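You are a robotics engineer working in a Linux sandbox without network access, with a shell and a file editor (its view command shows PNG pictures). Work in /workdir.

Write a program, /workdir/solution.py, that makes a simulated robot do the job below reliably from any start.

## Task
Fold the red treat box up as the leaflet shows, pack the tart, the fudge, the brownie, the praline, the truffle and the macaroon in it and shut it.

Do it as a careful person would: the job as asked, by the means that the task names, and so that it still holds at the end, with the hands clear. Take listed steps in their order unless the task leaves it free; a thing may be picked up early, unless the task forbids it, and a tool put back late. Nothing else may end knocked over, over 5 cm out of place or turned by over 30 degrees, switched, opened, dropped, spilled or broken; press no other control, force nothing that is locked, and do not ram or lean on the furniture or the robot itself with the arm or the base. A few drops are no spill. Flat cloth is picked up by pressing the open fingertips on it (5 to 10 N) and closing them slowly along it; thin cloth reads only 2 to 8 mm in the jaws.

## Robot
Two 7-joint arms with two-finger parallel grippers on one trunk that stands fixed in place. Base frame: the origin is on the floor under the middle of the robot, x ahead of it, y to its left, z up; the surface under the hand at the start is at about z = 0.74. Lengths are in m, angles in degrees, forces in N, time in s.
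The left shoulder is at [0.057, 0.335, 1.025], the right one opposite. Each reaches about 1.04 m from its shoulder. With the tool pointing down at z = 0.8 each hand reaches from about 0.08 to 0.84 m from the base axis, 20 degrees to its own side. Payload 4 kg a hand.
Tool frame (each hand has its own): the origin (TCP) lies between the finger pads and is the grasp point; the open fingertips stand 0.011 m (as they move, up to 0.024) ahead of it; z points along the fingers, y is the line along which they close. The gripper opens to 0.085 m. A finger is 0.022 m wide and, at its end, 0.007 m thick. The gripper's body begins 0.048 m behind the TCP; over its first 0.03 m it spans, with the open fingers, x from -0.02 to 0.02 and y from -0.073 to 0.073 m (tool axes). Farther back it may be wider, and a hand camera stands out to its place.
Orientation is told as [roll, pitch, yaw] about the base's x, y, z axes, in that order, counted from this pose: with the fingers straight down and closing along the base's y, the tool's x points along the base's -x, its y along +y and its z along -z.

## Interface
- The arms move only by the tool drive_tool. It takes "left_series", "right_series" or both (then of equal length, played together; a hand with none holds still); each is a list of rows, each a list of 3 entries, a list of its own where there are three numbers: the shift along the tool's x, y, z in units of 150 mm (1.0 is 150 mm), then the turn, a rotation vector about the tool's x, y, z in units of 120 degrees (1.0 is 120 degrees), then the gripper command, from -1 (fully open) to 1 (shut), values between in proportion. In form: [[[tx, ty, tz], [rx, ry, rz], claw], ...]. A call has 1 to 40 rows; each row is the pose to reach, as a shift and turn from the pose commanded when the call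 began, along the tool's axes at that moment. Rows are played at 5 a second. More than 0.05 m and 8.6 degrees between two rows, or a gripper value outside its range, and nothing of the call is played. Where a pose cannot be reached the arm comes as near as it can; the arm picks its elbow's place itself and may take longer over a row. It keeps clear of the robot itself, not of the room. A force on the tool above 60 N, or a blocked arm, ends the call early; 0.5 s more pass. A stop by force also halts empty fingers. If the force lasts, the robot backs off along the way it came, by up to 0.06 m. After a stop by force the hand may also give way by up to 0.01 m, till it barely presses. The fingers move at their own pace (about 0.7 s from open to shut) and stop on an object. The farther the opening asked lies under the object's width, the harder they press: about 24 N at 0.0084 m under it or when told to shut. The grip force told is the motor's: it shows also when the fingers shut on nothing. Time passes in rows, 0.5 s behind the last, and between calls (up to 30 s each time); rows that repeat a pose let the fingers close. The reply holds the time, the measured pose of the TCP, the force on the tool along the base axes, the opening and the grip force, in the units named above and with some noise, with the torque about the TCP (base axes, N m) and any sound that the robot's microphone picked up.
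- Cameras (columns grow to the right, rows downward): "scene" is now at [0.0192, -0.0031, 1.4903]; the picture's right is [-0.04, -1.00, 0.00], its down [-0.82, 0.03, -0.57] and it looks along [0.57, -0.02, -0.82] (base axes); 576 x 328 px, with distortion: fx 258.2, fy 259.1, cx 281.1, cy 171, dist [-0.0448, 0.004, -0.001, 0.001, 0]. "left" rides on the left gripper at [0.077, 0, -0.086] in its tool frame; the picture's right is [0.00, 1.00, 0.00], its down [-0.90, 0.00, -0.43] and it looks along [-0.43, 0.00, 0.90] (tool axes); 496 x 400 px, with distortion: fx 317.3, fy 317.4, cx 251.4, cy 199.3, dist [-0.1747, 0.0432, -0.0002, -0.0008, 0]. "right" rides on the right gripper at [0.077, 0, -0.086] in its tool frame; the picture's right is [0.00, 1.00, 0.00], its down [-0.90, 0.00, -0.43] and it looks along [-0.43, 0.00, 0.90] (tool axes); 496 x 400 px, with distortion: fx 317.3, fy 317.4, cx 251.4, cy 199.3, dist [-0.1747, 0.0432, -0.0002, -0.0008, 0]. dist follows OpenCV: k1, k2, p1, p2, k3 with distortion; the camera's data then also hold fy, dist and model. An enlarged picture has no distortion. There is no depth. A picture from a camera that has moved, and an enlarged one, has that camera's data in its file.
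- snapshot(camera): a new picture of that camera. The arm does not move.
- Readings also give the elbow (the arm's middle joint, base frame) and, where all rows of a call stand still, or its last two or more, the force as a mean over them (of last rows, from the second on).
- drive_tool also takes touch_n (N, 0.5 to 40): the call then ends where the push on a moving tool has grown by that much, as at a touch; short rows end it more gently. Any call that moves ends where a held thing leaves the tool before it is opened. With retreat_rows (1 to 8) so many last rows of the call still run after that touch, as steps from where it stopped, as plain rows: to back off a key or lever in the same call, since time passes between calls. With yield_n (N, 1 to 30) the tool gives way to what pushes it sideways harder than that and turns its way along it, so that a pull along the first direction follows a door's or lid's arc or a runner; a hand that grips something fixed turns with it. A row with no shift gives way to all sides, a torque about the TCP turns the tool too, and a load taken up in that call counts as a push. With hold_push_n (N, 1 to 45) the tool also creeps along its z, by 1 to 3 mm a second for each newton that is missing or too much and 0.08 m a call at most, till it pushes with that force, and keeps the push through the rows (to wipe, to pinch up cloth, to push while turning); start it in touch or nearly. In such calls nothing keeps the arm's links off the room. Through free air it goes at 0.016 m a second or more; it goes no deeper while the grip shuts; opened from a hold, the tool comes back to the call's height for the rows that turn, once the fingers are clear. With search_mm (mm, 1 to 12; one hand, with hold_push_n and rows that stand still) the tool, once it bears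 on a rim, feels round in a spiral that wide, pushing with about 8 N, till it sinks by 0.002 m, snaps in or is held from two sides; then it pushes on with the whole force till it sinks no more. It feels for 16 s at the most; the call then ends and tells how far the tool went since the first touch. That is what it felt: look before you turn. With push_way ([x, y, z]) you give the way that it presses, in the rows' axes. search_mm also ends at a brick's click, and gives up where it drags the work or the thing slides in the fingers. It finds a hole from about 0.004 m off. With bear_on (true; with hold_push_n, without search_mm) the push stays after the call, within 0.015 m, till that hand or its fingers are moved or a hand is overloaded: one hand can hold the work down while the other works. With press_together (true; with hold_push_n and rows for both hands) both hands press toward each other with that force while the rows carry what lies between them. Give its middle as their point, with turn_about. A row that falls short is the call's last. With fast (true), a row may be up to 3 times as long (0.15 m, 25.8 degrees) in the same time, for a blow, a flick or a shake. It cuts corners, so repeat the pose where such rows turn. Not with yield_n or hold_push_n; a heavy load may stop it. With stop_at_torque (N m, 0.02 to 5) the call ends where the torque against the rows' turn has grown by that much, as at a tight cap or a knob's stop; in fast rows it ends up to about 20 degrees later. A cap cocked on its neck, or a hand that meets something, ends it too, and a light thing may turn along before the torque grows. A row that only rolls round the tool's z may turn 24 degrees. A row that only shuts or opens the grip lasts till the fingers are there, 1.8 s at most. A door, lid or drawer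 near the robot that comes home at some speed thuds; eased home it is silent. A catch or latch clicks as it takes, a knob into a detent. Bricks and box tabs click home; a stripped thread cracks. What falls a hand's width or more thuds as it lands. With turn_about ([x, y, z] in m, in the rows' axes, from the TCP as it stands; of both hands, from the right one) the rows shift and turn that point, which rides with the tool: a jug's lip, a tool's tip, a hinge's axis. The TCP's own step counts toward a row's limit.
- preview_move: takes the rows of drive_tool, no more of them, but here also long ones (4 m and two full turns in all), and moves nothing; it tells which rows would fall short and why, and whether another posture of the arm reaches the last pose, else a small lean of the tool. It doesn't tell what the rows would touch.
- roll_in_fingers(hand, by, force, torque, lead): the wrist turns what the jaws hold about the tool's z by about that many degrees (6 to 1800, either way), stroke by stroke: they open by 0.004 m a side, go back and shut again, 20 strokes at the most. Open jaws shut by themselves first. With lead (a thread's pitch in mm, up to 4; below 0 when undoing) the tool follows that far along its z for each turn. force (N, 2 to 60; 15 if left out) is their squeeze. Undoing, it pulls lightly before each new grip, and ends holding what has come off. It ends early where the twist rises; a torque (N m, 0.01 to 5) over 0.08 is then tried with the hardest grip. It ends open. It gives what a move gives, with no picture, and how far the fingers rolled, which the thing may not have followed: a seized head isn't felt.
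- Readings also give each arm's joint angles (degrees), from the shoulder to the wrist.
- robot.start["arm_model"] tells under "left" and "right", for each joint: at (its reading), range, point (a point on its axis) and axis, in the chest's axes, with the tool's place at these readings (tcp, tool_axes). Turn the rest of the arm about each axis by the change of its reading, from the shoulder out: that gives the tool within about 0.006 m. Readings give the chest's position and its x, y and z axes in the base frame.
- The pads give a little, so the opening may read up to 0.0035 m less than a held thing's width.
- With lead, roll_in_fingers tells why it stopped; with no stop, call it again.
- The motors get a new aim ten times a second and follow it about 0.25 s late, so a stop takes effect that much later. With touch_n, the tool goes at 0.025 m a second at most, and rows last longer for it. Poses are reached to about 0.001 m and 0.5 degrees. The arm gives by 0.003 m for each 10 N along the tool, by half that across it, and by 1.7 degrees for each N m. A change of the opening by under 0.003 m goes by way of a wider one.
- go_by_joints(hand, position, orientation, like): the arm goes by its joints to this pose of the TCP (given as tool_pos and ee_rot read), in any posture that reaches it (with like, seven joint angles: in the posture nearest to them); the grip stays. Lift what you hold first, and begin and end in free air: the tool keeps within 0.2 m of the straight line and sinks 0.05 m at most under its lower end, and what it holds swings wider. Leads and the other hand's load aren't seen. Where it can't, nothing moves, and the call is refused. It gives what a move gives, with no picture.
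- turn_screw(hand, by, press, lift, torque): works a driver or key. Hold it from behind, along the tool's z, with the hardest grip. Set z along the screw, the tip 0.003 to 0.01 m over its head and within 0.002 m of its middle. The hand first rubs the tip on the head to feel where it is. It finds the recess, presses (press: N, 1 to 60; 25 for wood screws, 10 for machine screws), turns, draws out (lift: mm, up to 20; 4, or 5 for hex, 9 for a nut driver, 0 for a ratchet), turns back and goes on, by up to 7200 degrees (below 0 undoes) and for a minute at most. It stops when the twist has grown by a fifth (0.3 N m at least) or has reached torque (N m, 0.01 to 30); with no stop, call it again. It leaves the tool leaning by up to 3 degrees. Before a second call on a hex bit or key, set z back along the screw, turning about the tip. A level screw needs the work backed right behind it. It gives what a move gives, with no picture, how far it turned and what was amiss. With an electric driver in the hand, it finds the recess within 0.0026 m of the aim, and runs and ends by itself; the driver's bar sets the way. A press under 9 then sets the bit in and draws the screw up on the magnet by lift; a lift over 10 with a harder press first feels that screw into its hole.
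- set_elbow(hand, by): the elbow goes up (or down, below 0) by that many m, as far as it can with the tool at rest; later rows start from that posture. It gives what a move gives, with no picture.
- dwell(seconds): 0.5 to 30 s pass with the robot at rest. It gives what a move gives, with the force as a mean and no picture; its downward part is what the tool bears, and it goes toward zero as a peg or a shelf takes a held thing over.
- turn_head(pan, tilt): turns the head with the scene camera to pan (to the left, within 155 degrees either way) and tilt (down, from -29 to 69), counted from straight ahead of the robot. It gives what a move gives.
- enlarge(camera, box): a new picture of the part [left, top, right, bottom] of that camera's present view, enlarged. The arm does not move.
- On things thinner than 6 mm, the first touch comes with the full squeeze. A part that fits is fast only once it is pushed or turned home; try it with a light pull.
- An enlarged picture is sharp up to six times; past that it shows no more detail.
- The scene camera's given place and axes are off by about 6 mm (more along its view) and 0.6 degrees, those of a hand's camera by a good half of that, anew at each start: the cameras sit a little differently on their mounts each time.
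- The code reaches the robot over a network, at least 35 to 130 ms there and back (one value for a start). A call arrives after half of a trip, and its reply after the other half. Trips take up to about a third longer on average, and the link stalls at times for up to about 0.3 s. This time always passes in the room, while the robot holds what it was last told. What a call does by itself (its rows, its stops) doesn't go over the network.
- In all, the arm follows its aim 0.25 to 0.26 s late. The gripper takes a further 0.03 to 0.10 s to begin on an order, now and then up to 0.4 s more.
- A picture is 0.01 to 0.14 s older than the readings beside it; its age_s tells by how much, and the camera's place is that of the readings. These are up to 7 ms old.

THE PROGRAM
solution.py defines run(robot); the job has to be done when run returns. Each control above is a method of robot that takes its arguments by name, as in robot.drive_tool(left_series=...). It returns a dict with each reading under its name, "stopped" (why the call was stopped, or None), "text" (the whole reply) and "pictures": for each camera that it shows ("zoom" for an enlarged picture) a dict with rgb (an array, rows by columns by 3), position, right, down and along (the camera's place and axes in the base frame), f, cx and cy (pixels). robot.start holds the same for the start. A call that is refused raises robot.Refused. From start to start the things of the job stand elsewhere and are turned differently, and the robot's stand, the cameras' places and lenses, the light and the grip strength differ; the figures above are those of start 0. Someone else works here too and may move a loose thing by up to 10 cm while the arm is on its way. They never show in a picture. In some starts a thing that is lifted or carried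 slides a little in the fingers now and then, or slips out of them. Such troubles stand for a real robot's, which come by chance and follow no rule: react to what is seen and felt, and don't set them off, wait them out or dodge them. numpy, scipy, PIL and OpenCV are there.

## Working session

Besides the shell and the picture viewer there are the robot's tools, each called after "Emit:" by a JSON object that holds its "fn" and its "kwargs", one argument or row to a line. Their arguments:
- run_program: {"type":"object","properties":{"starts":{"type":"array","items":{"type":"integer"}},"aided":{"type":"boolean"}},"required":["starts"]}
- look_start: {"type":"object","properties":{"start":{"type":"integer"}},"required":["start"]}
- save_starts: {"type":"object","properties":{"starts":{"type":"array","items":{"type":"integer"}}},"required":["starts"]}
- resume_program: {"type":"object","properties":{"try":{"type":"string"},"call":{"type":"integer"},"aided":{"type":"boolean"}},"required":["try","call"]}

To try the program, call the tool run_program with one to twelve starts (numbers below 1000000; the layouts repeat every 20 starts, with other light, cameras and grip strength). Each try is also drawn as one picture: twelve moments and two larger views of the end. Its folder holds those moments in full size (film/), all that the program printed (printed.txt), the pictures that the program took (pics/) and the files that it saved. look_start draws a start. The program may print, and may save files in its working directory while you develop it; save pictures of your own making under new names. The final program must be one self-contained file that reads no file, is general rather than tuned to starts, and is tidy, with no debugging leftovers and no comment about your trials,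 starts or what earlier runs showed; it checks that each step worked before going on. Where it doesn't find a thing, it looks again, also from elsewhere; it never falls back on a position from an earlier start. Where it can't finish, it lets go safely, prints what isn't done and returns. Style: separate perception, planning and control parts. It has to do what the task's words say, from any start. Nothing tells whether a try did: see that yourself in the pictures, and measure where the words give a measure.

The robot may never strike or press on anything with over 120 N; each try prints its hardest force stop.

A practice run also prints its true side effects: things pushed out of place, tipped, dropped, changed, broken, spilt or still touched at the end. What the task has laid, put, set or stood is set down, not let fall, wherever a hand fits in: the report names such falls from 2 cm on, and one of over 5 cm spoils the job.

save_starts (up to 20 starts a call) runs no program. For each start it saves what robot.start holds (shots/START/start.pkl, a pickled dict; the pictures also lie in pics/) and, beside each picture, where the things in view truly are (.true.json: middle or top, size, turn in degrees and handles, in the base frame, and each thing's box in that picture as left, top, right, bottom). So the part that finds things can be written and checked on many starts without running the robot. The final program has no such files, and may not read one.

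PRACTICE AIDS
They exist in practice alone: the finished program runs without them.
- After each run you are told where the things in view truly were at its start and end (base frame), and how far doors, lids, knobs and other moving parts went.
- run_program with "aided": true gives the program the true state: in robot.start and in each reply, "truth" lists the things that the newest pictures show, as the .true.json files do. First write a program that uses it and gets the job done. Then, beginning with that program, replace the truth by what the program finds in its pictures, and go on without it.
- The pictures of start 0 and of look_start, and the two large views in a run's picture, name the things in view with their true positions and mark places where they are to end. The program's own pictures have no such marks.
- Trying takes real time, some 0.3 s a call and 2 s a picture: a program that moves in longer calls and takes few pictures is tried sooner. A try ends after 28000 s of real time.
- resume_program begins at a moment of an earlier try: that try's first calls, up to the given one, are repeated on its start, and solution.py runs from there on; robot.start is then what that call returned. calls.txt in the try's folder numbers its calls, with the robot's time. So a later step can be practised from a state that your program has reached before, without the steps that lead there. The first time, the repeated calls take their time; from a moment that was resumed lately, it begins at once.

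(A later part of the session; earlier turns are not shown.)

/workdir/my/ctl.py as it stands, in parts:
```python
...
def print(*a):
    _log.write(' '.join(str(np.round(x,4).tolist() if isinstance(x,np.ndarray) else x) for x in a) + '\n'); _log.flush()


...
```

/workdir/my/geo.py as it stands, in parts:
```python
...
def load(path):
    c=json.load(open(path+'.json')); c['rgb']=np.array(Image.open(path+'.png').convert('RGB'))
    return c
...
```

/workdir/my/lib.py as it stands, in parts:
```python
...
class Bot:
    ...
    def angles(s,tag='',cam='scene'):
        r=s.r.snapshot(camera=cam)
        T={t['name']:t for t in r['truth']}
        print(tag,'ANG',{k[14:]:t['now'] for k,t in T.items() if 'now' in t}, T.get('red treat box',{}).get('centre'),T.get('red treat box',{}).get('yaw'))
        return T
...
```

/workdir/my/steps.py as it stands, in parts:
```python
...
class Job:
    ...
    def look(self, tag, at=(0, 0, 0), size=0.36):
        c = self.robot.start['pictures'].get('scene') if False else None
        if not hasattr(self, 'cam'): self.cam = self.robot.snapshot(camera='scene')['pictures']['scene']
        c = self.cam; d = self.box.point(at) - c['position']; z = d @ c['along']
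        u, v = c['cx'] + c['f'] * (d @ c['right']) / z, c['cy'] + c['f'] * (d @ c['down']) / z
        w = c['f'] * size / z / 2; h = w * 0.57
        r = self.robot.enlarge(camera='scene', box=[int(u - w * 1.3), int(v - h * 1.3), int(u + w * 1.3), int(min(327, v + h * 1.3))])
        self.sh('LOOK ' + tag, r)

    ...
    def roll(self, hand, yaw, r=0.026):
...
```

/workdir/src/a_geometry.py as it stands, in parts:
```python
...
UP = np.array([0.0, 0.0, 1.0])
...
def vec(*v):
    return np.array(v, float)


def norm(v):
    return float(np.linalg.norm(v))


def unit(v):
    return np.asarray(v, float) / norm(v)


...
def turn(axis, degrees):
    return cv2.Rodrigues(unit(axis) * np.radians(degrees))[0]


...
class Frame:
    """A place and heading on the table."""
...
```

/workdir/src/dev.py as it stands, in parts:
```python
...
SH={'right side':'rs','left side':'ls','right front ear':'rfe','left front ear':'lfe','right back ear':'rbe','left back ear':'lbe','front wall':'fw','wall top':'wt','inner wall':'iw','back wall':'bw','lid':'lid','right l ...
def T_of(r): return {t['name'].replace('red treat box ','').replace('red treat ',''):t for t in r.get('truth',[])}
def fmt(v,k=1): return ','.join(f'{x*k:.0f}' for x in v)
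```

View /workdir/my/m1.png

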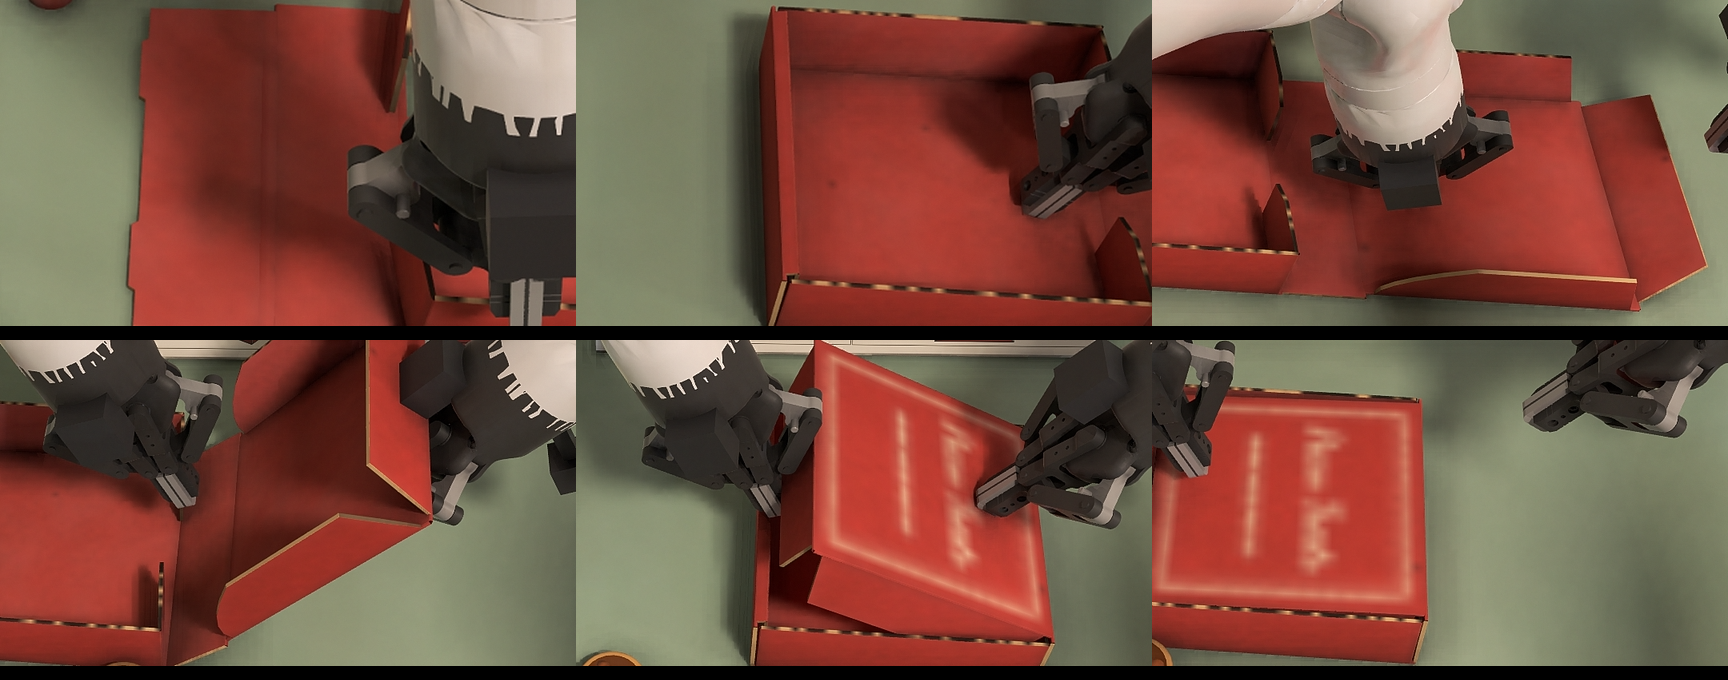

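```bash
cd /workdir && cat > src/b_model.py <<'E'
# --------------------------------------------------------------------------------------
# The box: stiff panels, told by their corners on the flat blank, that turn about folds
# --------------------------------------------------------------------------------------

CARD = 0.003
HALF_WIDTH, HALF_DEPTH = 0.0915, 0.0965
WALL = 0.0553
EAR_FOLD = 0.0932
LID_FOLD, FLAP_FOLD, WING_FOLD = -0.1518, -0.335, 0.087
SIDES = {-1: "near", 1: "far"}
ENDS = {-1: "back", 1: "front"}


class Panel:
    """A convex piece of card whose first two corners span the fold that joins it to its parent."""

    def __init__(self, parent, corners):
        self.parent = parent
        self.corners = np.array([[x, y, CARD / 2] for x, y in corners])
        self.runs = np.roll(self.corners, -1, axis=0) - self.corners
        outward = np.array([unit(np.cross(run, UP)) for run in self.runs])
        outward *= np.sign(outward[0] @ (self.corners[0] - self.corners.mean(axis=0)))
        self.out = -outward[0]
        self.length = float(np.max((self.corners - self.corners[0]) @ self.out))
        self.normals = np.vstack([outward, UP, -UP])
        self.offsets = np.append(np.sum(outward * self.corners, axis=1), [CARD, 0.0])
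        self.is_cut = np.append(np.arange(len(corners)) > 0, [False, False])
        rim = [(corner + run * t + UP * face, unit(run))
               for corner, run in zip(self.corners, self.runs) if norm(run) > 0.012
               for t in np.linspace(0, 1, int(norm(run) / 0.007) + 2)[1:-1] for face in (-CARD / 2, CARD / 2)]
        self.rim, self.rim_way = map(np.array, zip(*rim))


def symmetric(half):
    """Corners of a panel that lies across the blank's long axis, from those on one side."""
    return [(-half[0][0], half[0][1])] + half + [(-x, y) for x, y in half[:0:-1]]


def cut_blank():
    top = HALF_DEPTH + WALL
    panels = {
        "floor": Panel(None, symmetric([(HALF_WIDTH, -HALF_DEPTH), (HALF_WIDTH, HALF_DEPTH)])),
        "front wall": Panel("floor", symmetric([(0.092, HALF_DEPTH), (0.092, top)])),
        "wall top": Panel("front wall", symmetric([(0.088, top), (0.088, 0.1583)])),
        "inner wall": Panel("wall top", symmetric([(0.088, 0.1583), (0.086, 0.210)])),
        "back wall": Panel("floor", symmetric([(0.092, -HALF_DEPTH), (0.092, LID_FOLD)])),
        "lid": Panel("back wall", symmetric([(WING_FOLD, LID_FOLD), (WING_FOLD, FLAP_FOLD)])),
        "flap": Panel("lid", symmetric([(0.082, FLAP_FOLD), (0.070, -0.382)]))}
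    side = [(HALF_WIDTH, -EAR_FOLD), (HALF_WIDTH, EAR_FOLD), (0.146, EAR_FOLD), (0.146, -EAR_FOLD)]
    ear = [(0.094, EAR_FOLD), (0.144, EAR_FOLD), (0.144, 0.134), (0.134, 0.152), (0.094, 0.152)]
    wing = [(WING_FOLD, -0.328), (WING_FOLD, -0.160), (0.108, -0.166), (0.125, -0.184), (0.133, -0.21), (0.133, -0.31)]
    for sx, name in SIDES.items():
        panels[name + " side"] = Panel("floor", [(sx * x, y) for x, y in side])
        panels[name + " wing"] = Panel("lid", [(sx * x, y) for x, y in wing])
        for sy, end in ENDS.items():
            panels["%s %s ear" % (name, end)] = Panel(name + " side", [(sx * x, sy * y) for x, y in ear])
    for panel in panels.values():
        if panel.parent:
            parent = panels[panel.parent]
            parent.is_cut &= parent.normals @ panel.out < 0.99
    return panels


PANELS = cut_blank()


def with_offspring(names):
    family = set(names)
    for name, panel in PANELS.items():
        if panel.parent in family:
            family.add(name)
    return family


class Box:
    """Where the box is and how far each panel is folded."""

    def __init__(self, frame, angles=None):
        self.frame, self.angles = frame, angles or dict.fromkeys(PANELS, 0.0)
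        self.places = {"floor": (frame.axes, frame.origin)}
        for name, panel in PANELS.items():
            if panel.parent:
                axes, origin = self.places[panel.parent]
                fold, pivot = turn(vec(panel.out[1], -panel.out[0], 0), self.angles[name]), panel.corners[0]
                self.places[name] = (axes @ fold, origin + axes @ (pivot - fold @ pivot))

    def folded(self, angles):
        return Box(self.frame, {**self.angles, **angles})

    def point(self, name, p):
        """Where points of a panel, told as on the flat blank, are now."""
        axes, origin = self.places[name]
        return origin + np.asarray(p, float) @ axes.T

    def cast(self, eye, rays):
        """For rays from one point: the panel that each meets first ("" for none), and whether on a red face."""
        depth, met, red = np.full(len(rays), np.inf), np.full(len(rays), "", object), np.zeros(len(rays), bool)
        for name, panel in PANELS.items():
            axes, origin = self.places[name]
            normals = panel.normals @ axes.T
            slope = rays @ normals.T + 1e-12
            at = (panel.offsets - normals @ (eye - origin)) / slope
            enters = np.where(slope < 0, at, -np.inf)
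            entry = enters.max(axis=1)
            hit = (entry > 0) & (entry < depth) & (entry < np.where(slope > 0, at, np.inf).min(axis=1))
            depth[hit], met[hit], red[hit] = entry[hit], name, ~panel.is_cut[enters[hit].argmax(axis=1)]
        return met, red


E
cat > src/c_perception.py <<'E'
# ======================================================================================
# Perception
# ======================================================================================

CAMERA_SPREAD = {"scene": (0.007, 0.7), "left": (0.004, 0.4), "right": (0.004, 0.4)}  # m, degrees
PROBE = 1.6  # pixels to either side of an edge at which its two colours are read


def sample(image, pixels, outside=0.0):
    flat = np.asarray(pixels, np.float32).reshape(-1, pixels.shape[-2], 2)
    values = cv2.remap(image, flat[..., 0], flat[..., 1], cv2.INTER_LINEAR, borderValue=outside)
    return values.reshape(pixels.shape[:-1] + image.shape[2:])


class View:
    """A picture, its camera, and the balls that stand for the arms in it."""

    def __init__(self, camera, picture, arms, error):
        self.camera, self.picture, self.arms = camera, picture, arms
        self.rgb = cv2.GaussianBlur(picture["rgb"].astype(np.float32), (0, 0), 0.6)
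        red, green = self.rgb[..., 0], self.rgb[..., 1]
        self.redness, self.red_light = (red - green) / (red + green + 12), red - 1.1 * green
        self.size = vec(*self.rgb.shape[1::-1])
        self.focal = vec(picture["f"], picture.get("fy", picture["f"]))
        self.centre = vec(picture["cx"], picture["cy"])
        self.distortion = np.asarray(picture.get("dist", np.zeros(5)), float)
        self.mount(error)

    def mount(self, error):
        """Correct the camera's told place by a shift and a turn in its own axes."""
        told = np.array([self.picture[key] for key in ("right", "down", "along")]).T
        self.eye = np.array(self.picture["position"]) + told @ error[:3]
        self.axes = told @ cv2.Rodrigues(np.radians(error[3:]))[0]

    def project(self, points):
        local = (points - self.eye) @ self.axes
        plane = np.clip(local[..., :2] / np.maximum(local[..., 2:], 1e-3), -1.5, 1.5)
        (k1, k2, p1, p2, k3), x, y = self.distortion, plane[..., 0], plane[..., 1]
        r2 = x * x + y * y
        skew = np.stack([2 * p1 * x * y + p2 * (r2 + 2 * x * x), p1 * (r2 + 2 * y * y) + 2 * p2 * x * y], axis=-1)
        return (plane * (1 + r2 * (k1 + r2 * (k2 + r2 * k3)))[..., None] + skew) * self.focal + self.centre

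    def shows(self, points, margin=4):
        """Which points lie in the picture and are not hidden by an arm."""
        pixels = self.project(points)
        shown = np.all((pixels > margin) & (pixels < self.size - 1 - margin), axis=-1)
        rays = points - self.eye
        depth = np.linalg.norm(rays, axis=-1)
        for *middle, radius in self.arms:
            to_ball = np.array(middle) - self.eye
            if norm(to_ball) > radius * 1.1:
                along = rays @ to_ball / depth
                shown &= (to_ball @ to_ball - along ** 2 > radius ** 2) | (along < 0) | (along > depth + radius)
        return shown


class Edges:
    """The points on the rims of some panels at which a view should show red beside another colour."""

    def __init__(self, view, box, names):
        self.view = view
        owner = np.concatenate([[name] * len(PANELS[name].rim) for name in names])
        flat = np.vstack([PANELS[name].rim for name in names])
        points = np.vstack([box.point(name, PANELS[name].rim) for name in names])
        ways = np.vstack([PANELS[name].rim_way @ box.places[name][0].T for name in names])
        rays = points - view.eye
        across = np.cross(rays, ways)
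        slant = np.linalg.norm(across, axis=1) / np.linalg.norm(rays, axis=1)
        across *= (PROBE / view.focal[0] / np.maximum(slant, 1e-6))[:, None]
        (met_a, red_a), (met_b, red_b) = box.cast(view.eye, rays - across), box.cast(view.eye, rays + across)
        across *= np.where(red_a, 1, -1)[:, None]
        keep = (red_a != red_b) & ((met_a == owner) | (met_b == owner)) & (slant > 0.3) & view.shows(points)
        keep[keep] = box.cast(view.eye, (rays - 2.2 * across)[keep])[1]
        self.owner, self.flat, self.pixels = owner[keep], flat[keep], view.project(points[keep])
        run = view.project(points[keep] + ways[keep] * 0.001) - self.pixels
        normal = run[:, ::-1] * vec(1, -1) / np.linalg.norm(run, axis=1)[:, None]
        outward = view.project(points[keep] + across[keep]) - self.pixels
        self.normal = normal * np.sign(np.sum(normal * outward, axis=1))[:, None]
        self.pixel_size = np.linalg.norm(rays[keep], axis=1) / view.focal[0]

    def __len__(self):
        return len(self.pixels)

    def _profile(self, image, offsets):
        return sample(image, self.pixels[:, None] + self.normal[:, None] * offsets[:, None])

    def _contrast(self, offsets):
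        inside, outside = (self._profile(self.view.redness, offsets + side) for side in (-PROBE, PROBE))
        return np.clip((inside - 0.22) / 0.1, 0, 1) * np.clip((inside - outside - 0.04) / 0.14, 0, 1)

    def agreement(self):
        """For each point, from 0 to 1, how well the picture shows such an edge just there."""
        return self._contrast(np.zeros(1))[:, 0] if len(self) else np.zeros(0)

    def find(self, reach):
        """Keep the points that have an edge within reach (m), and note how far off it lies."""
        if not len(self):
            return self
        span = np.maximum(reach / self.pixel_size, 2.0)
        offsets = np.arange(-np.ceil(span.max()) - 1, np.ceil(span.max()) + 1.1, 0.5)
        drop = self._profile(self.view.red_light, offsets - 0.75) - self._profile(self.view.red_light, offsets + 0.75)
        before, here, after = drop[:, :-2], drop[:, 1:-1], drop[:, 2:]
        offsets = offsets[1:-1]
        peak = (here >= before) & (here > after) & (here > 6) & (self._contrast(offsets) > 0.5)
        places = offsets + 0.25 * (after - before) / np.maximum(2 * here - before - after, 1e-6)
        places = np.where(peak & (np.abs(offsets) <= span[:, None]), places, np.inf)
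        nearest = places[np.arange(len(self)), np.abs(places).argmin(axis=1)]
        keep = np.isfinite(nearest)
        self.pixels = self.pixels[keep] + self.normal[keep] * nearest[keep, None]
        self.owner, self.flat, self.normal = self.owner[keep], self.flat[keep], self.normal[keep]
        self.pixel_size = self.pixel_size[keep]
        self.groups = {name: self.owner == name for name in np.unique(self.owner)}
        return self

    def misses(self, box):
        """How many pixels each found edge lies off the model."""
        points = np.zeros((len(self), 3))
        for name, chosen in self.groups.items():
            points[chosen] = box.point(name, self.flat[chosen])
        return np.sum((self.pixels - self.view.project(points)) * self.normal, axis=1)


def fit_box(views, box, names, folds=(), errors=None, reaches=(0.008, 0.004, 0.002)):
    """Move the model until the rims of the named panels lie on the edges in the pictures.

    The given folds may turn. With errors (by camera) the cameras' mounts are corrected in it as well.
    """
    cameras = sorted({view.camera for view in views}) if errors is not None else []
    start, values = box, np.zeros(3 + len(folds) + 6 * len(cameras))
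    spread = np.concatenate([[0.01, 0.01, 4.0], [4.0] * len(folds)] + [np.repeat(CAMERA_SPREAD[c], 3) for c in cameras])

    def model(v):
        v = v * spread
        for camera, error in zip(cameras, v[3 + len(folds):].reshape(-1, 6)):
            errors[camera] = error
        for view in views if cameras else []:
            view.mount(errors[view.camera])
        frame = Frame(start.frame.origin + vec(v[0], v[1], 0), start.frame.yaw + v[2])
        return Box(frame, {**start.angles, **{name: start.angles[name] + d for name, d in zip(folds, v[3:])}})

    def residuals(v):
        trial = model(v)
        misses = np.concatenate([edges.misses(trial) for edges in found]) / softness
        return np.append(np.sign(misses) * np.sqrt(np.log1p(misses ** 2)) * softness * 0.6, v)

    for reach in reaches:
        box, softness = model(values), reach / 0.002
        found = [edges for edges in (Edges(view, box, names).find(reach) for view in views) if len(edges)]
        if found:
            values = least_squares(residuals, values, method="lm", diff_step=None, max_nfev=12 * len(values)).x
    return model(values)


def agreement(views, box, names):
    return np.concatenate([Edges(view, box, names).agreement() for view in views])


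E
cat > my/tp.py <<'E'
import pickle,sys,time
exec(open('src/a_geometry.py').read()+open('src/b_model.py').read()+open('src/c_perception.py').read())
from PIL import Image
def T_of(t): return {x['name'].replace('red treat box ','').replace('red treat ',''):x for x in t}
def draw(view,box,names=None,scale=1):
    im=cv2.resize(view.picture['rgb'],None,fx=scale,fy=scale,interpolation=cv2.INTER_CUBIC)
    e=Edges(view,box,names or list(PANELS)); a=e.agreement()
    for p,g in zip(e.pixels,a): cv2.circle(im,tuple(int(x) for x in np.round(((p+.5)*scale-.5)*8)),8,(0,255,255) if g>.5 else (0,0,255),-1,cv2.LINE_AA,3)
    return im
def montage(ims,c=3,name='my/m1.png'):
    w=max(i.shape[1] for i in ims);h=max(i.shape[0] for i in ims)
    W=Image.new('RGB',(w*min(c,len(ims)),h*((len(ims)+c-1)//c)))
    for i,im in enumerate(ims): W.paste(Image.fromarray(im),(i%c*w,i//c*h))
    W.save(name)
if __name__=='__main__':
    allv=[]
    for s in (0,7):
        data=pickle.load(open(f'runs/038_start{s}/views.pkl','rb'))
        b=T_of(data[0][2])['box']; true=Frame([*b['centre'][:2],.74],b['yaw']%360-180)
        views=[View(c,p,[],np.zeros(6)) for c,p,t,tp in data[1:]]
        errors={}; t=time.time()
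        box=fit_box(views,Box(true),list(PANELS),errors=errors,reaches=(.02,.012,.008,.004,.002,.002))
        print(s,round(time.time()-t,1),np.round(true.local(box.frame.origin)*1000,1),round(box.frame.yaw-true.yaw,2))
        for c,e in errors.items(): print('  ',c,np.round(e[:3]*1000,1),np.round(e[3:],2))
        for v in views:
            e=Edges(v,box,list(PANELS)); n=len(e); a=e.agreement().mean(); e.find(.003); m=e.misses(box); print('    ',v.camera,n,len(e),round(a,2),np.round([np.median(m),np.median(np.abs(m))],2))
        allv.append((views,box))
    pickle.dump([([(v.camera,v.picture,v.eye,v.axes) for v in vs],(b.frame.origin,b.frame.yaw)) for vs,b in allv],open('my/cal.pkl','wb'))
    montage([draw(v,allv[0][1]) for v in allv[0][0][:6]])
E
python3 my/tp.py
```

```text
0 1.5 [0.2 0.2 0. ] 0.39
   left [3.  2.4 4.8] [ 0.11  0.18 -0.25]
   right [ 0.8 -4.6  7.9] [-0.32 -0.15  0.49]
   scene [-3.4  2.9  0.3] [-0.23  0.23  0.18]
     scene 469 466 0.92 [0.05 0.36]
     left 229 176 0.65 [0.05 0.66]
     right 294 260 0.74 [0.19 0.82]
     left 394 267 0.58 [0.22 0.55]
     right 285 242 0.68 [0.22 0.82]
     left 243 124 0.39 [-0.24  0.71]
     right 153 85 0.42 [-0.53  0.65]
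7 1.3 [ 0.1 -0.5  0. ] 0.34
   left [ 2.9 -2.  -3.1] [ 0.07 -0.17  0.19]
   right [ 0.5 -1.2  0.8] [ 0.02  0.01 -0.2 ]
   scene [-1.1  2.2  6. ] [0.   0.38 0.7 ]
     scene 469 469 0.98 [0.06 0.33]
     left 228 174 0.75 [0.24 0.57]
     right 294 262 0.74 [0.16 0.7 ]
     left 301 231 0.69 [-0.13  0.56]
     right 289 268 0.76 [0.14 0.68]
     left 248 131 0.48 [-0.09  0.65]
     right 201 85 0.32 [-0.86  0.96]
```

```bash
cd /workdir && cat > my/tp2.py <<'E'
import sys; sys.argv=['x']; __name__='x'
exec(open('my/tp.py').read())
import collections
acc=collections.defaultdict(list); ims=[]
for vs,(o,yaw) in pickle.load(open('my/cal.pkl','rb')):
    box=Box(Frame(o,yaw)); views=[]
    for c,p,eye,ax in vs:
        v=View(c,p,[],np.zeros(6)); v.eye,v.axes=eye,ax; views.append(v)
    for v in views[1:]:
        e=Edges(v,box,list(PANELS)).find(.004); m=e.misses(box)*e.pixel_size*1000
        for n,f,x in zip(e.owner,e.flat,m):
            P=PANELS[n]; k=np.argmin(np.abs(P.normals[:-2]@f-P.offsets[:-2])); acc[(n,k,round(f[2]*1000))].append(x)
    if not ims:
      for (xr,yr),v in ((((-.16,.16),(.05,.225)),views[1]),(((-.16,.16),(-.40,-.12)),views[2])):
        res=.0004
        xs=np.arange(*xr,res); ys=np.arange(*yr,res)
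        P=np.stack([*np.meshgrid(xs,ys),np.full((len(ys),len(xs)),.003)],-1)
        im=np.ascontiguousarray(sample(v.picture['rgb'],v.project(box.frame.point(P))))
        for n,p in PANELS.items(): cv2.polylines(im,[np.round((p.corners[:,:2]-[xr[0],yr[0]])/res*8).astype(np.int32)],True,(0,255,255),1,cv2.LINE_AA,3)
        ims.append(im)
for k,v in sorted(acc.items()):
    P=PANELS[k[0]]
    if len(v)>8: print(k,np.round(P.corners[k[1],:2]*1000),np.round(P.runs[k[1],:2]*1000),len(v),round(np.median(v),2),round(np.std(v),2))
montage(ims)
E
python3 my/tp2.py
```

```text
(np.str_('back wall'), np.int64(1), 0) [ 92. -96.] [  0. -55.] 53 -0.86 0.38
(np.str_('back wall'), np.int64(1), 3) [ 92. -96.] [  0. -55.] 42 -1.36 0.35
(np.str_('back wall'), np.int64(3), 0) [ -92. -152.] [ 0. 55.] 24 -0.46 0.37
(np.str_('back wall'), np.int64(3), 3) [ -92. -152.] [ 0. 55.] 15 -1.0 0.24
(np.str_('far back ear'), np.int64(1), 0) [144. -93.] [  0. -41.] 17 1.04 0.33
(np.str_('far back ear'), np.int64(1), 3) [144. -93.] [  0. -41.] 17 -0.45 0.18
(np.str_('far back ear'), np.int64(3), 0) [ 134. -152.] [-40.   0.] 26 1.15 0.51
(np.str_('far back ear'), np.int64(3), 3) [ 134. -152.] [-40.   0.] 26 1.02 0.66
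(np.str_('far back ear'), np.int64(4), 0) [  94. -152.] [ 0. 59.] 27 -0.6 0.23
(np.str_('far back ear'), np.int64(4), 3) [  94. -152.] [ 0. 59.] 46 -0.26 0.2
(np.str_('far front ear'), np.int64(1), 0) [144.  93.] [ 0. 41.] 13 0.59 0.2
(np.str_('far front ear'), np.int64(1), 3) [144.  93.] [ 0. 41.] 17 -0.66 0.2
(np.str_('far front ear'), np.int64(3), 0) [134. 152.] [-40.   0.] 27 -0.05 0.45
(np.str_('far front ear'), np.int64(3), 3) [134. 152.] [-40.   0.] 27 -0.19 0.34
(np.str_('far side'), np.int64(2), 0) [146.  93.] [   0. -186.] 115 0.7 0.31
(np.str_('far side'), np.int64(2), 3) [146.  93.] [   0. -186.] 116 -0.61 0.22
(np.str_('far wing'), np.int64(1), 0) [  87. -160.] [21. -6.] 20 1.91 1.04
(np.str_('far wing'), np.int64(1), 3) [  87. -160.] [21. -6.] 19 1.95 1.31
(np.str_('far wing'), np.int64(2), 0) [ 108. -166.] [ 17. -18.] 17 -2.32 0.65
(np.str_('far wing'), np.int64(2), 3) [ 108. -166.] [ 17. -18.] 16 -2.7 0.66
(np.str_('far wing'), np.int64(3), 0) [ 125. -184.] [  8. -26.] 12 -0.94 1.15
(np.str_('far wing'), np.int64(3), 3) [ 125. -184.] [  8. -26.] 12 -1.98 1.12
(np.str_('far wing'), np.int64(4), 0) [ 133. -210.] [   0. -100.] 50 1.42 0.23
(np.str_('far wing'), np.int64(4), 3) [ 133. -210.] [   0. -100.] 50 0.22 0.19
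(np.str_('far wing'), np.int64(5), 0) [ 133. -310.] [-46. -18.] 23 0.84 0.28
(np.str_('far wing'), np.int64(5), 3) [ 133. -310.] [-46. -18.] 23 -0.84 0.14
(np.str_('flap'), np.int64(1), 0) [  82. -335.] [-12. -47.] 18 0.48 0.19
(np.str_('flap'), np.int64(1), 3) [  82. -335.] [-12. -47.] 18 -0.24 0.18
(np.str_('flap'), np.int64(2), 0) [  70. -382.] [-140.    0.] 67 0.38 0.33
(np.str_('flap'), np.int64(2), 3) [  70. -382.] [-140.    0.] 66 -1.47 0.27
(np.str_('flap'), np.int64(3), 0) [ -70. -382.] [-12.  47.] 29 1.06 0.23
(np.str_('flap'), np.int64(3), 3) [ -70. -382.] [-12.  47.] 31 -0.36 0.42
(np.str_('inner wall'), np.int64(1), 0) [ 88. 158.] [-2. 52.] 41 0.26 0.33
(np.str_('inner wall'), np.int64(1), 3) [ 88. 158.] [-2. 52.] 41 -0.26 0.35
(np.str_('inner wall'), np.int64(2), 0) [ 86. 210.] [-172.    0.] 138 0.95 1.47
(np.str_('inner wall'), np.int64(2), 3) [ 86. 210.] [-172.    0.] 142 0.06 1.48
(np.str_('inner wall'), np.int64(3), 0) [-86. 210.] [ -2. -52.] 28 0.85 0.2
(np.str_('inner wall'), np.int64(3), 3) [-86. 210.] [ -2. -52.] 42 -0.47 0.34
(np.str_('lid'), np.int64(3), 3) [ -87. -335.] [  0. 183.] 10 0.23 1.06
(np.str_('near back ear'), np.int64(1), 0) [-144.  -93.] [  0. -41.] 28 1.22 0.98
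(np.str_('near back ear'), np.int64(1), 3) [-144.  -93.] [  0. -41.] 27 -0.54 0.4
(np.str_('near back ear'), np.int64(2), 0) [-144. -134.] [ 10. -18.] 9 1.36 0.26
(np.str_('near back ear'), np.int64(2), 3) [-144. -134.] [ 10. -18.] 11 -0.26 0.7
(np.str_('near back ear'), np.int64(3), 0) [-134. -152.] [40.  0.] 30 1.72 0.56
(np.str_('near back ear'), np.int64(3), 3) [-134. -152.] [40.  0.] 35 0.99 0.95
(np.str_('near back ear'), np.int64(4), 3) [ -94. -152.] [ 0. 59.] 15 -0.67 0.11
(np.str_('near front ear'), np.int64(1), 0) [-144.   93.] [ 0. 41.] 17 1.17 0.5
(np.str_('near front ear'), np.int64(1), 3) [-144.   93.] [ 0. 41.] 23 -0.47 0.78
(np.str_('near front ear'), np.int64(2), 3) [-144.  134.] [10. 18.] 9 -0.62 0.15
(np.str_('near front ear'), np.int64(3), 0) [-134.  152.] [40.  0.] 21 0.37 0.27
(np.str_('near front ear'), np.int64(3), 3) [-134.  152.] [40.  0.] 25 -0.23 0.23
(np.str_('near side'), np.int64(2), 0) [-146.   93.] [   0. -186.] 121 1.07 0.25
(np.str_('near side'), np.int64(2), 3) [-146.   93.] [   0. -186.] 170 -0.71 0.29
(np.str_('near wing'), np.int64(1), 0) [ -87. -160.] [-21.  -6.] 19 1.43 1.1
(np.str_('near wing'), np.int64(1), 3) [ -87. -160.] [-21.  -6.] 21 1.92 1.16
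(np.str_('near wing'), np.int64(2), 0) [-108. -166.] [-17. -18.] 18 -2.63 0.9
(np.str_('near wing'), np.int64(2), 3) [-108. -166.] [-17. -18.] 20 -2.75 0.7
(np.str_('near wing'), np.int64(3), 0) [-125. -184.] [ -8. -26.] 16 -1.43 1.38
(np.str_('near wing'), np.int64(3), 3) [-125. -184.] [ -8. -26.] 16 -2.12 1.1
(np.str_('near wing'), np.int64(4), 0) [-133. -210.] [   0. -100.] 64 1.39 0.27
(np.str_('near wing'), np.int64(4), 3) [-133. -210.] [   0. -100.] 68 0.19 0.44
(np.str_('near wing'), np.int64(5), 0) [-133. -310.] [ 46. -18.] 33 1.23 0.48
(np.str_('near wing'), np.int64(5), 3) [-133. -310.] [ 46. -18.] 36 -0.96 0.37
```

View /workdir/my/m1.png

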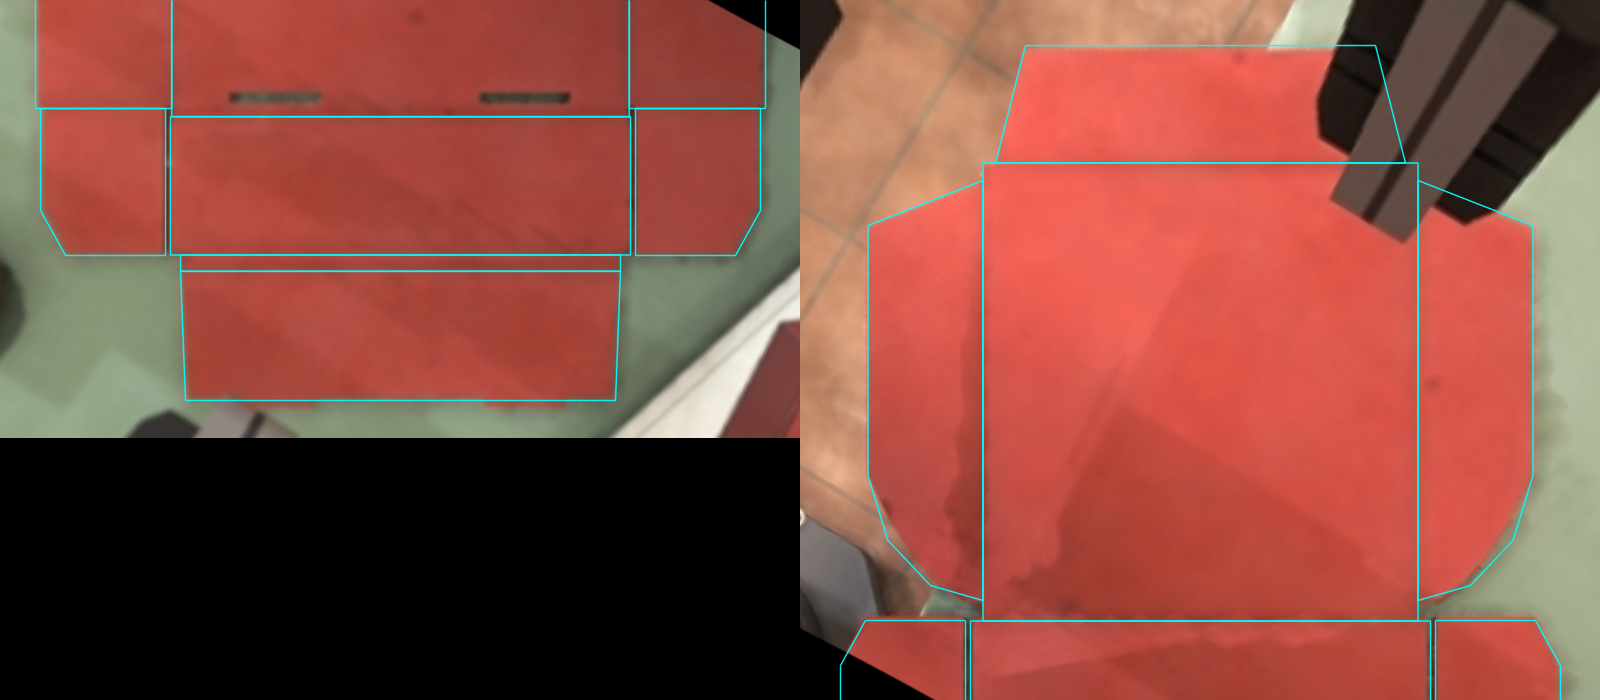

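```bash
cd /workdir && python3 - <<'E'
s=open('src/c_perception.py').read()
old=s[s.index("        (met_a, red_a), (met_b, red_b) = box.cast"):s.index("        self.owner, self.flat, self.pixels = owner[keep]")]
new='''        (met_a, red_a), (met_b, red_b) = (box.cast(view.eye, rays + side * across) for side in (-0.05, 0.05))
        across *= np.where(red_a, 1, -1)[:, None]
        keep = (red_a != red_b) & ((met_a == owner) | (met_b == owner)) & (slant > 0.3) & view.shows(points)
        keep[keep] = box.cast(view.eye, (rays - 2.2 * across)[keep])[1] & ~box.cast(view.eye, (rays + 1.3 * across)[keep])[1]
'''
open('src/c_perception.py','w').write(s.replace(old,new))
s=open('src/b_model.py').read()
s=s.replace('[(0.088, 0.1583), (0.086, 0.210)]','[(0.088, 0.1583), (0.086, 0.2097)]').replace('(0.092, ','(HALF_WIDTH, ')
s=s.replace('''        panels[name + " wing"] =''','''        panels[name + " tab"] = Panel("inner wall", [(sx * x, y) for x, y in tab])
        panels[name + " wing"] =''')
s=s.replace("    wing = [","    tab = [(0.033, 0.2097), (0.067, 0.2097), (0.067, 0.2127), (0.033, 0.2127)]\n    wing = [")
s=s.replace("        if panel.parent:\n            parent = panels","        if panel.parent and panel.length > CARD * 2:\n            parent = panels")
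s=s.replace("(WING_FOLD, -0.160), (0.108, -0.166), (0.125, -0.184), (0.133, -0.21), (0.133, -0.31)","(WING_FOLD, -0.156), (0.102, -0.164), (0.121, -0.182), (0.1335, -0.209), (0.1335, -0.31)")
open('src/b_model.py','w').write(s)
E
python3 my/tp.py; python3 my/tp2.py | sed 's/np.str_//; s/np.int64//'
```

```text
0 1.2 [0.1 0.3 0. ] 0.45
   left [3.2 3.  3.7] [ 0.1   0.16 -0.28]
   right [ 0.1 -4.5  6.8] [-0.34 -0.01  0.49]
   scene [-3.4  2.4 -1.5] [-0.21  0.2   0.14]
     scene 247 247 0.97 [0.01 0.11]
     left 120 90 0.72 [0.01 0.15]
     right 155 141 0.82 [0.04 0.3 ]
     left 183 146 0.74 [0.07 0.14]
     right 137 127 0.84 [0.06 0.27]
     left 144 75 0.48 [-0.14  0.2 ]
     right 98 59 0.59 [0.1  0.31]
7 1.2 [ 0.  -0.2  0. ] 0.4
   left [ 3.1 -1.9 -4.1] [ 0.01 -0.19  0.13]
   right [ 0.7 -0.5 -0.2] [ 0.05  0.03 -0.27]
   scene [-1.   1.5  4.1] [0.02 0.34 0.67]
     scene 229 229 1.0 [0.02 0.1 ]
     left 120 90 0.75 [-0.04  0.16]
     right 156 143 0.85 [0.03 0.32]
     left 144 122 0.83 [-0.16  0.22]
     right 139 134 0.94 [0.03 0.27]
     left 146 88 0.62 [-0.01  0.28]
     right 137 62 0.46 [-0.12  0.24]
(('back wall'), (1), 3) [ 92. -96.] [  0. -55.] 38 -0.61 0.29
(('back wall'), (3), 3) [ -92. -152.] [ 0. 55.] 12 -0.08 0.1
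(('far back ear'), (1), 3) [144. -93.] [  0. -41.] 17 0.15 0.16
(('far back ear'), (3), 3) [ 134. -152.] [-40.   0.] 26 1.35 0.33
(('far back ear'), (4), 3) [  94. -152.] [ 0. 59.] 44 -0.48 0.12
(('far front ear'), (1), 3) [144.  93.] [ 0. 41.] 17 -0.03 0.16
(('far front ear'), (3), 3) [134. 152.] [-40.   0.] 27 -0.09 0.2
(('far side'), (2), 3) [146.  93.] [   0. -186.] 119 -0.11 0.21
(('far tab'), (2), 3) [ 67. 213.] [-34.   0.] 24 0.26 0.18
(('far wing'), (1), 3) [  87. -156.] [15. -8.] 14 0.36 0.66
(('far wing'), (2), 3) [ 102. -164.] [ 19. -18.] 18 0.08 0.66
(('far wing'), (3), 3) [ 121. -182.] [ 13. -27.] 16 -0.64 0.46
(('far wing'), (4), 3) [ 134. -209.] [   0. -101.] 49 0.2 0.12
(('far wing'), (5), 3) [ 134. -310.] [-47. -18.] 23 -0.08 0.13
(('flap'), (1), 3) [  82. -335.] [-12. -47.] 18 0.16 0.12
(('flap'), (2), 3) [  70. -382.] [-140.    0.] 66 -0.5 0.18
(('flap'), (3), 3) [ -70. -382.] [-12.  47.] 31 0.17 0.22
(('inner wall'), (1), 3) [ 88. 158.] [-2. 51.] 41 0.06 0.29
(('inner wall'), (2), 3) [ 86. 210.] [-172.    0.] 84 0.25 0.2
(('inner wall'), (3), 3) [-86. 210.] [ -2. -51.] 42 -0.02 0.26
(('near back ear'), (1), 3) [-144.  -93.] [  0. -41.] 28 0.15 0.31
(('near back ear'), (2), 3) [-144. -134.] [ 10. -18.] 11 0.37 0.44
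(('near back ear'), (3), 3) [-134. -152.] [40.  0.] 35 1.33 0.45
(('near back ear'), (4), 3) [ -94. -152.] [ 0. 59.] 13 -1.04 0.08
(('near front ear'), (1), 3) [-144.   93.] [ 0. 41.] 23 0.1 0.74
(('near front ear'), (2), 3) [-144.  134.] [10. 18.] 9 -0.17 0.15
(('near front ear'), (3), 3) [-134.  152.] [40.  0.] 25 -0.01 0.21
(('near side'), (2), 3) [-146.   93.] [   0. -186.] 170 -0.05 0.18
(('near tab'), (2), 3) [-67. 213.] [34.  0.] 24 0.26 0.19
(('near wing'), (1), 3) [ -87. -156.] [-15.  -8.] 15 0.23 0.57
(('near wing'), (2), 3) [-102. -164.] [-19. -18.] 21 -0.08 0.68
(('near wing'), (3), 3) [-121. -182.] [-13. -27.] 22 -0.92 0.52
(('near wing'), (4), 3) [-134. -209.] [   0. -101.] 68 0.15 0.46
(('near wing'), (5), 3) [-134. -310.] [ 47. -18.] 36 0.04 0.21
```

```bash
cd /workdir && for r in 018 019 020 021 022 023 024; do echo "$r $(wc -l < runs/${r}_start17/log.txt 2>/dev/null) $(head -c 150 runs/${r}_start17/log.txt 2>/dev/null| head -1)"; done; f=$(grep -l "over 164" runs/*/log.txt | head -1); echo $f; grep -v "^NOTE\|   J" $f | cut -c1-170 | head -40; echo; grep -v "^NOTE\|   J" runs/024_start17/log.txt | cut -c1-200 | head -24
```

```text
018 21 time: 88.4
019 22 let go t88 L(-4,67,69)F(-1,1,-1)w0 R(-71,-131,94)F(-1,-1,-0)w0 | lfe=-18 ls=85 rbe=95 rfe=-12 rs=83 | box(-3,5,1) -179.0 0
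020 24 let go t88 L(-4,67,69)F(-1,1,-1)w0 R(-71,-131,94)F(-1,-1,-0)w0 | lfe=-18 ls=85 rbe=95 rfe=-12 rs=83 | box(-3,5,1) -179.0 0
021 24 let go t88 L(-4,67,69)F(-1,1,-1)w0 R(-71,-131,94)F(-1,-1,-0)w0 | lfe=-18 ls=85 rbe=95 rfe=-12 rs=83 | box(-3,5,1) -179.0 0
022 25 let go t88 L(-4,67,69)F(-1,1,-1)w0 R(-71,-131,94)F(-1,-1,-0)w0 | lfe=-18 ls=85 rbe=95 rfe=-12 rs=83 | box(-3,5,1) -179.0 0
023 33 let go t88 L(-4,67,69)F(-1,1,-1)w0 R(-71,-131,94)F(-1,-1,-0)w0 | lfe=-18 ls=85 rbe=95 rfe=-12 rs=83 | box(-3,5,1) -179.0 0
024 32 let go t88 L(-4,67,69)F(-1,1,-1)w0 R(-71,-131,94)F(-1,-1,-0)w0 | lfe=-18 ls=85 rbe=95 rfe=-12 rs=83 | box(-3,5,1) -179.0 0
runs/017_start17/log.txt
   err left [-0.2, 0.5, 0.5] [0.0, -0.1, 0.1]
   err right [0.0, 0.1, -0.4] [-0.0, 0.2, -0.1]
7.9 None
8.8 None
   err left [0.2, 0.4, -0.9] [0.1, -0.1, 0.0]
   err right [-0.8, -0.1, 0.4] [-0.0, 0.1, 0.2]
   err left [0.3, 0.1, 0.0] [0.0, -0.0, -0.1]
hold t15 L(1,58,4)F(-8,8,31)w0 R(-166,0,121)F(0,-0,0)w0 |  | box(2,-2,1) -180.0 0
brace t16 L(1,58,5)F(2,1,31)w0 R(-166,-0,121)F(-0,0,0)w0 |  | box(2,-2,1) -180.0 0
   err right [-0.9, 1.0, 0.6] [-0.1, 0.2, 0.2]
touch t18 L(1,58,5)F(1,3,34)w0 R(-163,31,-0)F(-1,0,0)w0 |  | box(2,-2,1) -180.0 0
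press 0.2 t20 L(1,58,5)F(1,3,34)w0 R(-156,30,-0)F(-14,1,6)w0 |  | box(2,-2,1) -180.0 0
arc t22 L(3,57,5)F(3,3,36)w0 R(-142,29,35)F(-13,-1,5)w0 | rs=40 | box(4,-2,1) -179.0 0
   err right [8.6, 2.3, 0.9] [0.2, -0.2, -0.4]
   err right [0.9, 1.0, 0.4] [0.3, -0.3, -0.3]
under t25 L(-0,59,5)F(1,3,35)w0 R(-160,-39,3)F(1,1,0)w0 | rs=13 | box(0,0,1) -179.0 0
over t28 L(-0,59,5)F(3,1,35)w0 R(-74,-41,31)F(-5,-1,5)w0 | rbe=-3 rfe=-3 rs=136 | box(0,0,1) -179.0 0
over 146 t29 L(-0,59,5)F(2,1,34)w0 R(-72,-41,28)F(-6,1,8)w0 | rbe=-12 rfe=-12 rs=141 | box(0,0,1) -179.0 0
over 152 t30 L(-0,59,5)F(2,2,35)w0 R(-70,-41,26)F(-8,1,10)w0 | rbe=-23 rfe=-23 rs=145 | box(0,0,1) -179.0 0
dwell t37 L(0,59,5)F(2,2,35)w0 R(-69,-41,25)F(-8,0,8)w0 | rbe=-28 rfe=-28 rs=147 | box(0,0,1) -179.0 0
   err right [-0.2, -1.1, -0.7] [0.3, -0.4, -0.4]
back t38 L(0,59,5)F(2,3,36)w0 R(-132,-41,76)F(-1,-0,1)w0 | rbe=-12 rfe=-12 rs=86 | box(0,0,1) -179.0 0
brace t40 L(0,59,5)F(-1,0,36)w0 R(-132,-41,75)F(0,0,-0)w0 | rbe=-12 rfe=-12 rs=86 | box(0,0,1) -179.0 0
   err right [1.4, -0.8, 1.6] [0.2, -0.1, -0.3]
touch t44 L(0,59,5)F(-2,1,36)w0 R(165,29,-0)F(1,0,1)w0 | rfe=-12 rs=86 | box(0,0,1) -179.0 0
press 2.3 t45 L(0,59,5)F(-2,1,36)w0 R(157,28,2)F(14,1,-0)w0 | ls=2 rfe=-12 rs=86 | box(0,0,1) -179.0 0
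arc t47 L(-0,59,5)F(-3,2,36)w0 R(142,28,38)F(10,-1,3)w0 | ls=44 rfe=-12 rs=86 | box(-1,-1,1) -179.0 0
   err right [-8.3, -0.4, -4.8] [0.0, 0.0, 0.2]
   err right [0.8, 0.6, 0.1] [-0.1, -0.1, 0.2]
under t50 L(1,60,5)F(-3,2,37)w0 R(162,-39,3)F(-1,0,-0)w0 | ls=17 rfe=-12 rs=86 | box(0,0,1) -179.0 0
over t52 L(1,60,5)F(-3,1,36)w0 R(74,-39,33)F(4,0,3)w0 | ls=134 rfe=-12 rs=86 | box(0,0,1) -179.0 0
over 146 t54 L(1,60,5)F(-3,2,37)w0 R(72,-40,31)F(3,-1,7)w0 | lbe=-4 lfe=-4 ls=137 rfe=-12 rs=86 | box(0,0,1) -179.0 0
over 152 t55 L(1,60,5)F(-3,1,37)w0 R(71,-39,29)F(4,-0,9)w0 | lbe=-11 lfe=-11 ls=140 rfe=-12 rs=86 | box(0,0,1) -179.0 0
over 158 t56 L(1,60,5)F(-2,1,37)w0 R(69,-40,28)F(3,-0,12)w0 | lbe=-18 lfe=-18 ls=143 rfe=-12 rs=86 | box(0,0,1) -179.0 0
over 164 t57 L(1,60,5)F(-3,2,36)w0 R(68,-39,25)F(3,-1,16)w0 | lbe=-27 lfe=-27 ls=147 rfe=-12 rs=86 | box(0,0,1) -179.0 0
dwell t64 L(1,60,5)F(-3,1,35)w0 R(66,-39,23)F(1,-1,13)w0 | lbe=-44 lfe=-44 ls=151 rfe=-12 rs=86 | box(0,0,1) -179.0 0
   err right [-0.0, 0.5, 0.5] [-0.1, -0.0, 0.2]
back t66 L(1,60,5)F(-3,1,37)w0 R(132,-40,77)F(0,0,-0)w0 | lbe=-18 lfe=-18 ls=89 rfe=-12 rs=86 | box(0,0,1) -179.0 0
   err right [0.4, 0.3, -1.0] [-0.2, 0.1, -0.1]
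   err right [-0.1, -0.7, 1.0] [-0.2, -0.1, 0.1]

let go t88 L(-4,67,69)F(-1,1,-1)w0 R(-71,-131,94)F(-1,-1,-0)w0 | lfe=-18 ls=85 rbe=95 rfe=-12 rs=83 | box(-3,5,1) -179.0 0
hold t93 L(-0,158,106)F(-1,-0,0)w0 R(1,-55,2)F(-9,-1,36)w0 | lbe=86 ls=85 rbe=95 rs=83 | box(0,0,1) -179.0 0
ear50 t98 L(70,132,10)F(-0,0,1)w0 R(2,-55,2)F(-10,-3,36)w0 | lbe=86 lfe=49 ls=91 rbe=95 | box(0,0,1) -179.0 0
ear t101 L(67,60,8)F(-1,-0,0)w0 R(2,-55,3)F(-9,-2,36)w0 | lbe=86 lfe=160 ls=84 rbe=95 rs=83 | box(1,-0,1) -179.0 0
ear back t102 L(72,129,96)F(-0,1,-0)w0 R(2,-54,3)F(-7,-1,36)w0 | lbe=86 lfe=84 ls=84 rbe=95 rs=83 | box(1,-0,1) -179.0 0
upright t106 L(102,72,33)F(5,-1,0)w0 R(1,-54,3)F(-8,-2,36)w0 | lbe=86 lfe=84 ls=92 rbe=95 rs=83 | box(0,1,1) -179.0 0
upright off t107 L(120,70,88)F(-0,1,-1)w0 R(1,-54,3)F(-8,-1,36)w0 | lbe=86 lfe=84 ls=89 rbe=95 rs=83 | box(0,1,1) -179.0 0
ear50 t112 L(-72,132,12)F(-0,-0,-0)w0 R(2,-54,3)F(-7,-2,35)w0 | lbe=86 ls=89 rbe=95 rfe=48 | box(0,1,1) -179.0 0
ear t114 L(-65,59,8)F(1,0,1)w0 R(2,-54,3)F(-7,-2,35)w0 | lbe=86 ls=89 rbe=95 rfe=160 rs=86 | box(0,1,1) -179.0 0
ear back t116 L(-70,129,98)F(-0,-0,0)w0 R(2,-54,3)F(-7,-2,35)w0 | lbe=86 ls=89 rbe=95 rfe=81 rs=84 | box(0,1,1) -179.0 0
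upright t118 L(-103,71,32)F(-1,0,1)w0 R(2,-55,3)F(-7,-1,36)w0 | lbe=86 ls=89 rbe=95 rfe=81 rs=92 | box(0,0,1) -179.0 0
upright off t120 L(-117,67,91)F(-1,-0,0)w0 R(2,-55,3)F(-6,-1,36)w0 | lbe=86 lfe=84 ls=89 rbe=95 rfe=81 rs=87 | box(0,0,1) -179.0 0
brace t121 L(-117,67,91)F(1,-0,-1)w0 R(2,-55,3)F(-2,-3,35)w0 | lbe=86 lfe=84 ls=89 rbe=95 rfe=81 rs=87 | box(0,0,1) -179.0 0
LOOK f t121 L(-117,67,91)F(1,-0,-1)w0 R(2,-55,3)F(-2,-3,35)w0 | lbe=86 lfe=84 ls=89 rbe=95 rfe=81 rs=87 | box(0,0,1) -179.0 0
touch t126 L(-3,233,0)F(0,0,-0)w0 R(2,-55,3)F(-2,-3,35)w0 | lbe=86 ls=89 rbe=95 rfe=81 rs=87 | box(0,0,1) -179.0 0
press t127 L(-2,224,0)F(-4,12,7)w0 R(2,-55,3)F(-1,-4,36)w0 | lbe=86 ls=89 rbe=95 rfe=81 rs=87 | box(0,0,1) -179.0 0
arc t130 L(-3,178,85)F(0,-0,-0)w0 R(2,-55,3)F(-2,-4,35)w0 | iw=-2 lbe=86 ls=89 rbe=95 rfe=81 rs=87 wt=3 | box(0,0,1) -179.0 0
under t132 L(-0,226,2)F(0,0,-0)w0 R(2,-55,3)F(-2,-4,35)w0 | iw=-2 lbe=86 ls=89 rbe=95 rfe=81 rs=87 wt=3 | box(0,0,1) -179.0 0
touch t135 L(0,228,0)F(1,0,1)w0 R(2,-55,3)F(-2,-2,35)w0 | iw=-2 lbe=86 ls=89 rbe=95 rfe=81 rs=87 wt=3 | box(0,0,1) -179.0 0
press t137 L(0,224,0)F(-4,15,8)w0 R(2,-55,3)F(-1,-3,35)w0 | iw=-2 lbe=86 ls=89 rbe=95 rfe=81 rs=87 wt=3 | box(0,0,1) -179.0 0
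arc t139 L(0,175,83)F(-0,3,1)w0 R(2,-55,3)F(-1,-4,34)w0 | fw=30 iw=13 lbe=86 ls=89 rbe=95 rfe=81 rs=87 wt=31 | box(0,0,1) -179.0 0
under t142 L(-0,226,3)F(-0,0,-0)w0 R(2,-55,3)F(-2,-3,36)w0 | fw=8 lbe=86 ls=89 rbe=95 rfe=81 rs=87 wt=11 | box(0,0,1) -179.0 0
up t144 L(0,169,75)F(-1,2,0)w0 R(2,-55,3)F(-1,-3,34)w0 | fw=42 iw=7 lbe=86 ls=88 rbe=95 rfe=82 rs=86 wt=24 | box(0,0,1) -179.0 0
up t148 L(0,125,76)F(1,2,2)w0 R(2,-55,3)F(-2,-4,36)w0 | fw=72 iw=5 lbe=86 lfe=87 ls=86 rbe=95 rfe=86 wt=21 | box(0,0,1) -179.0 0
```

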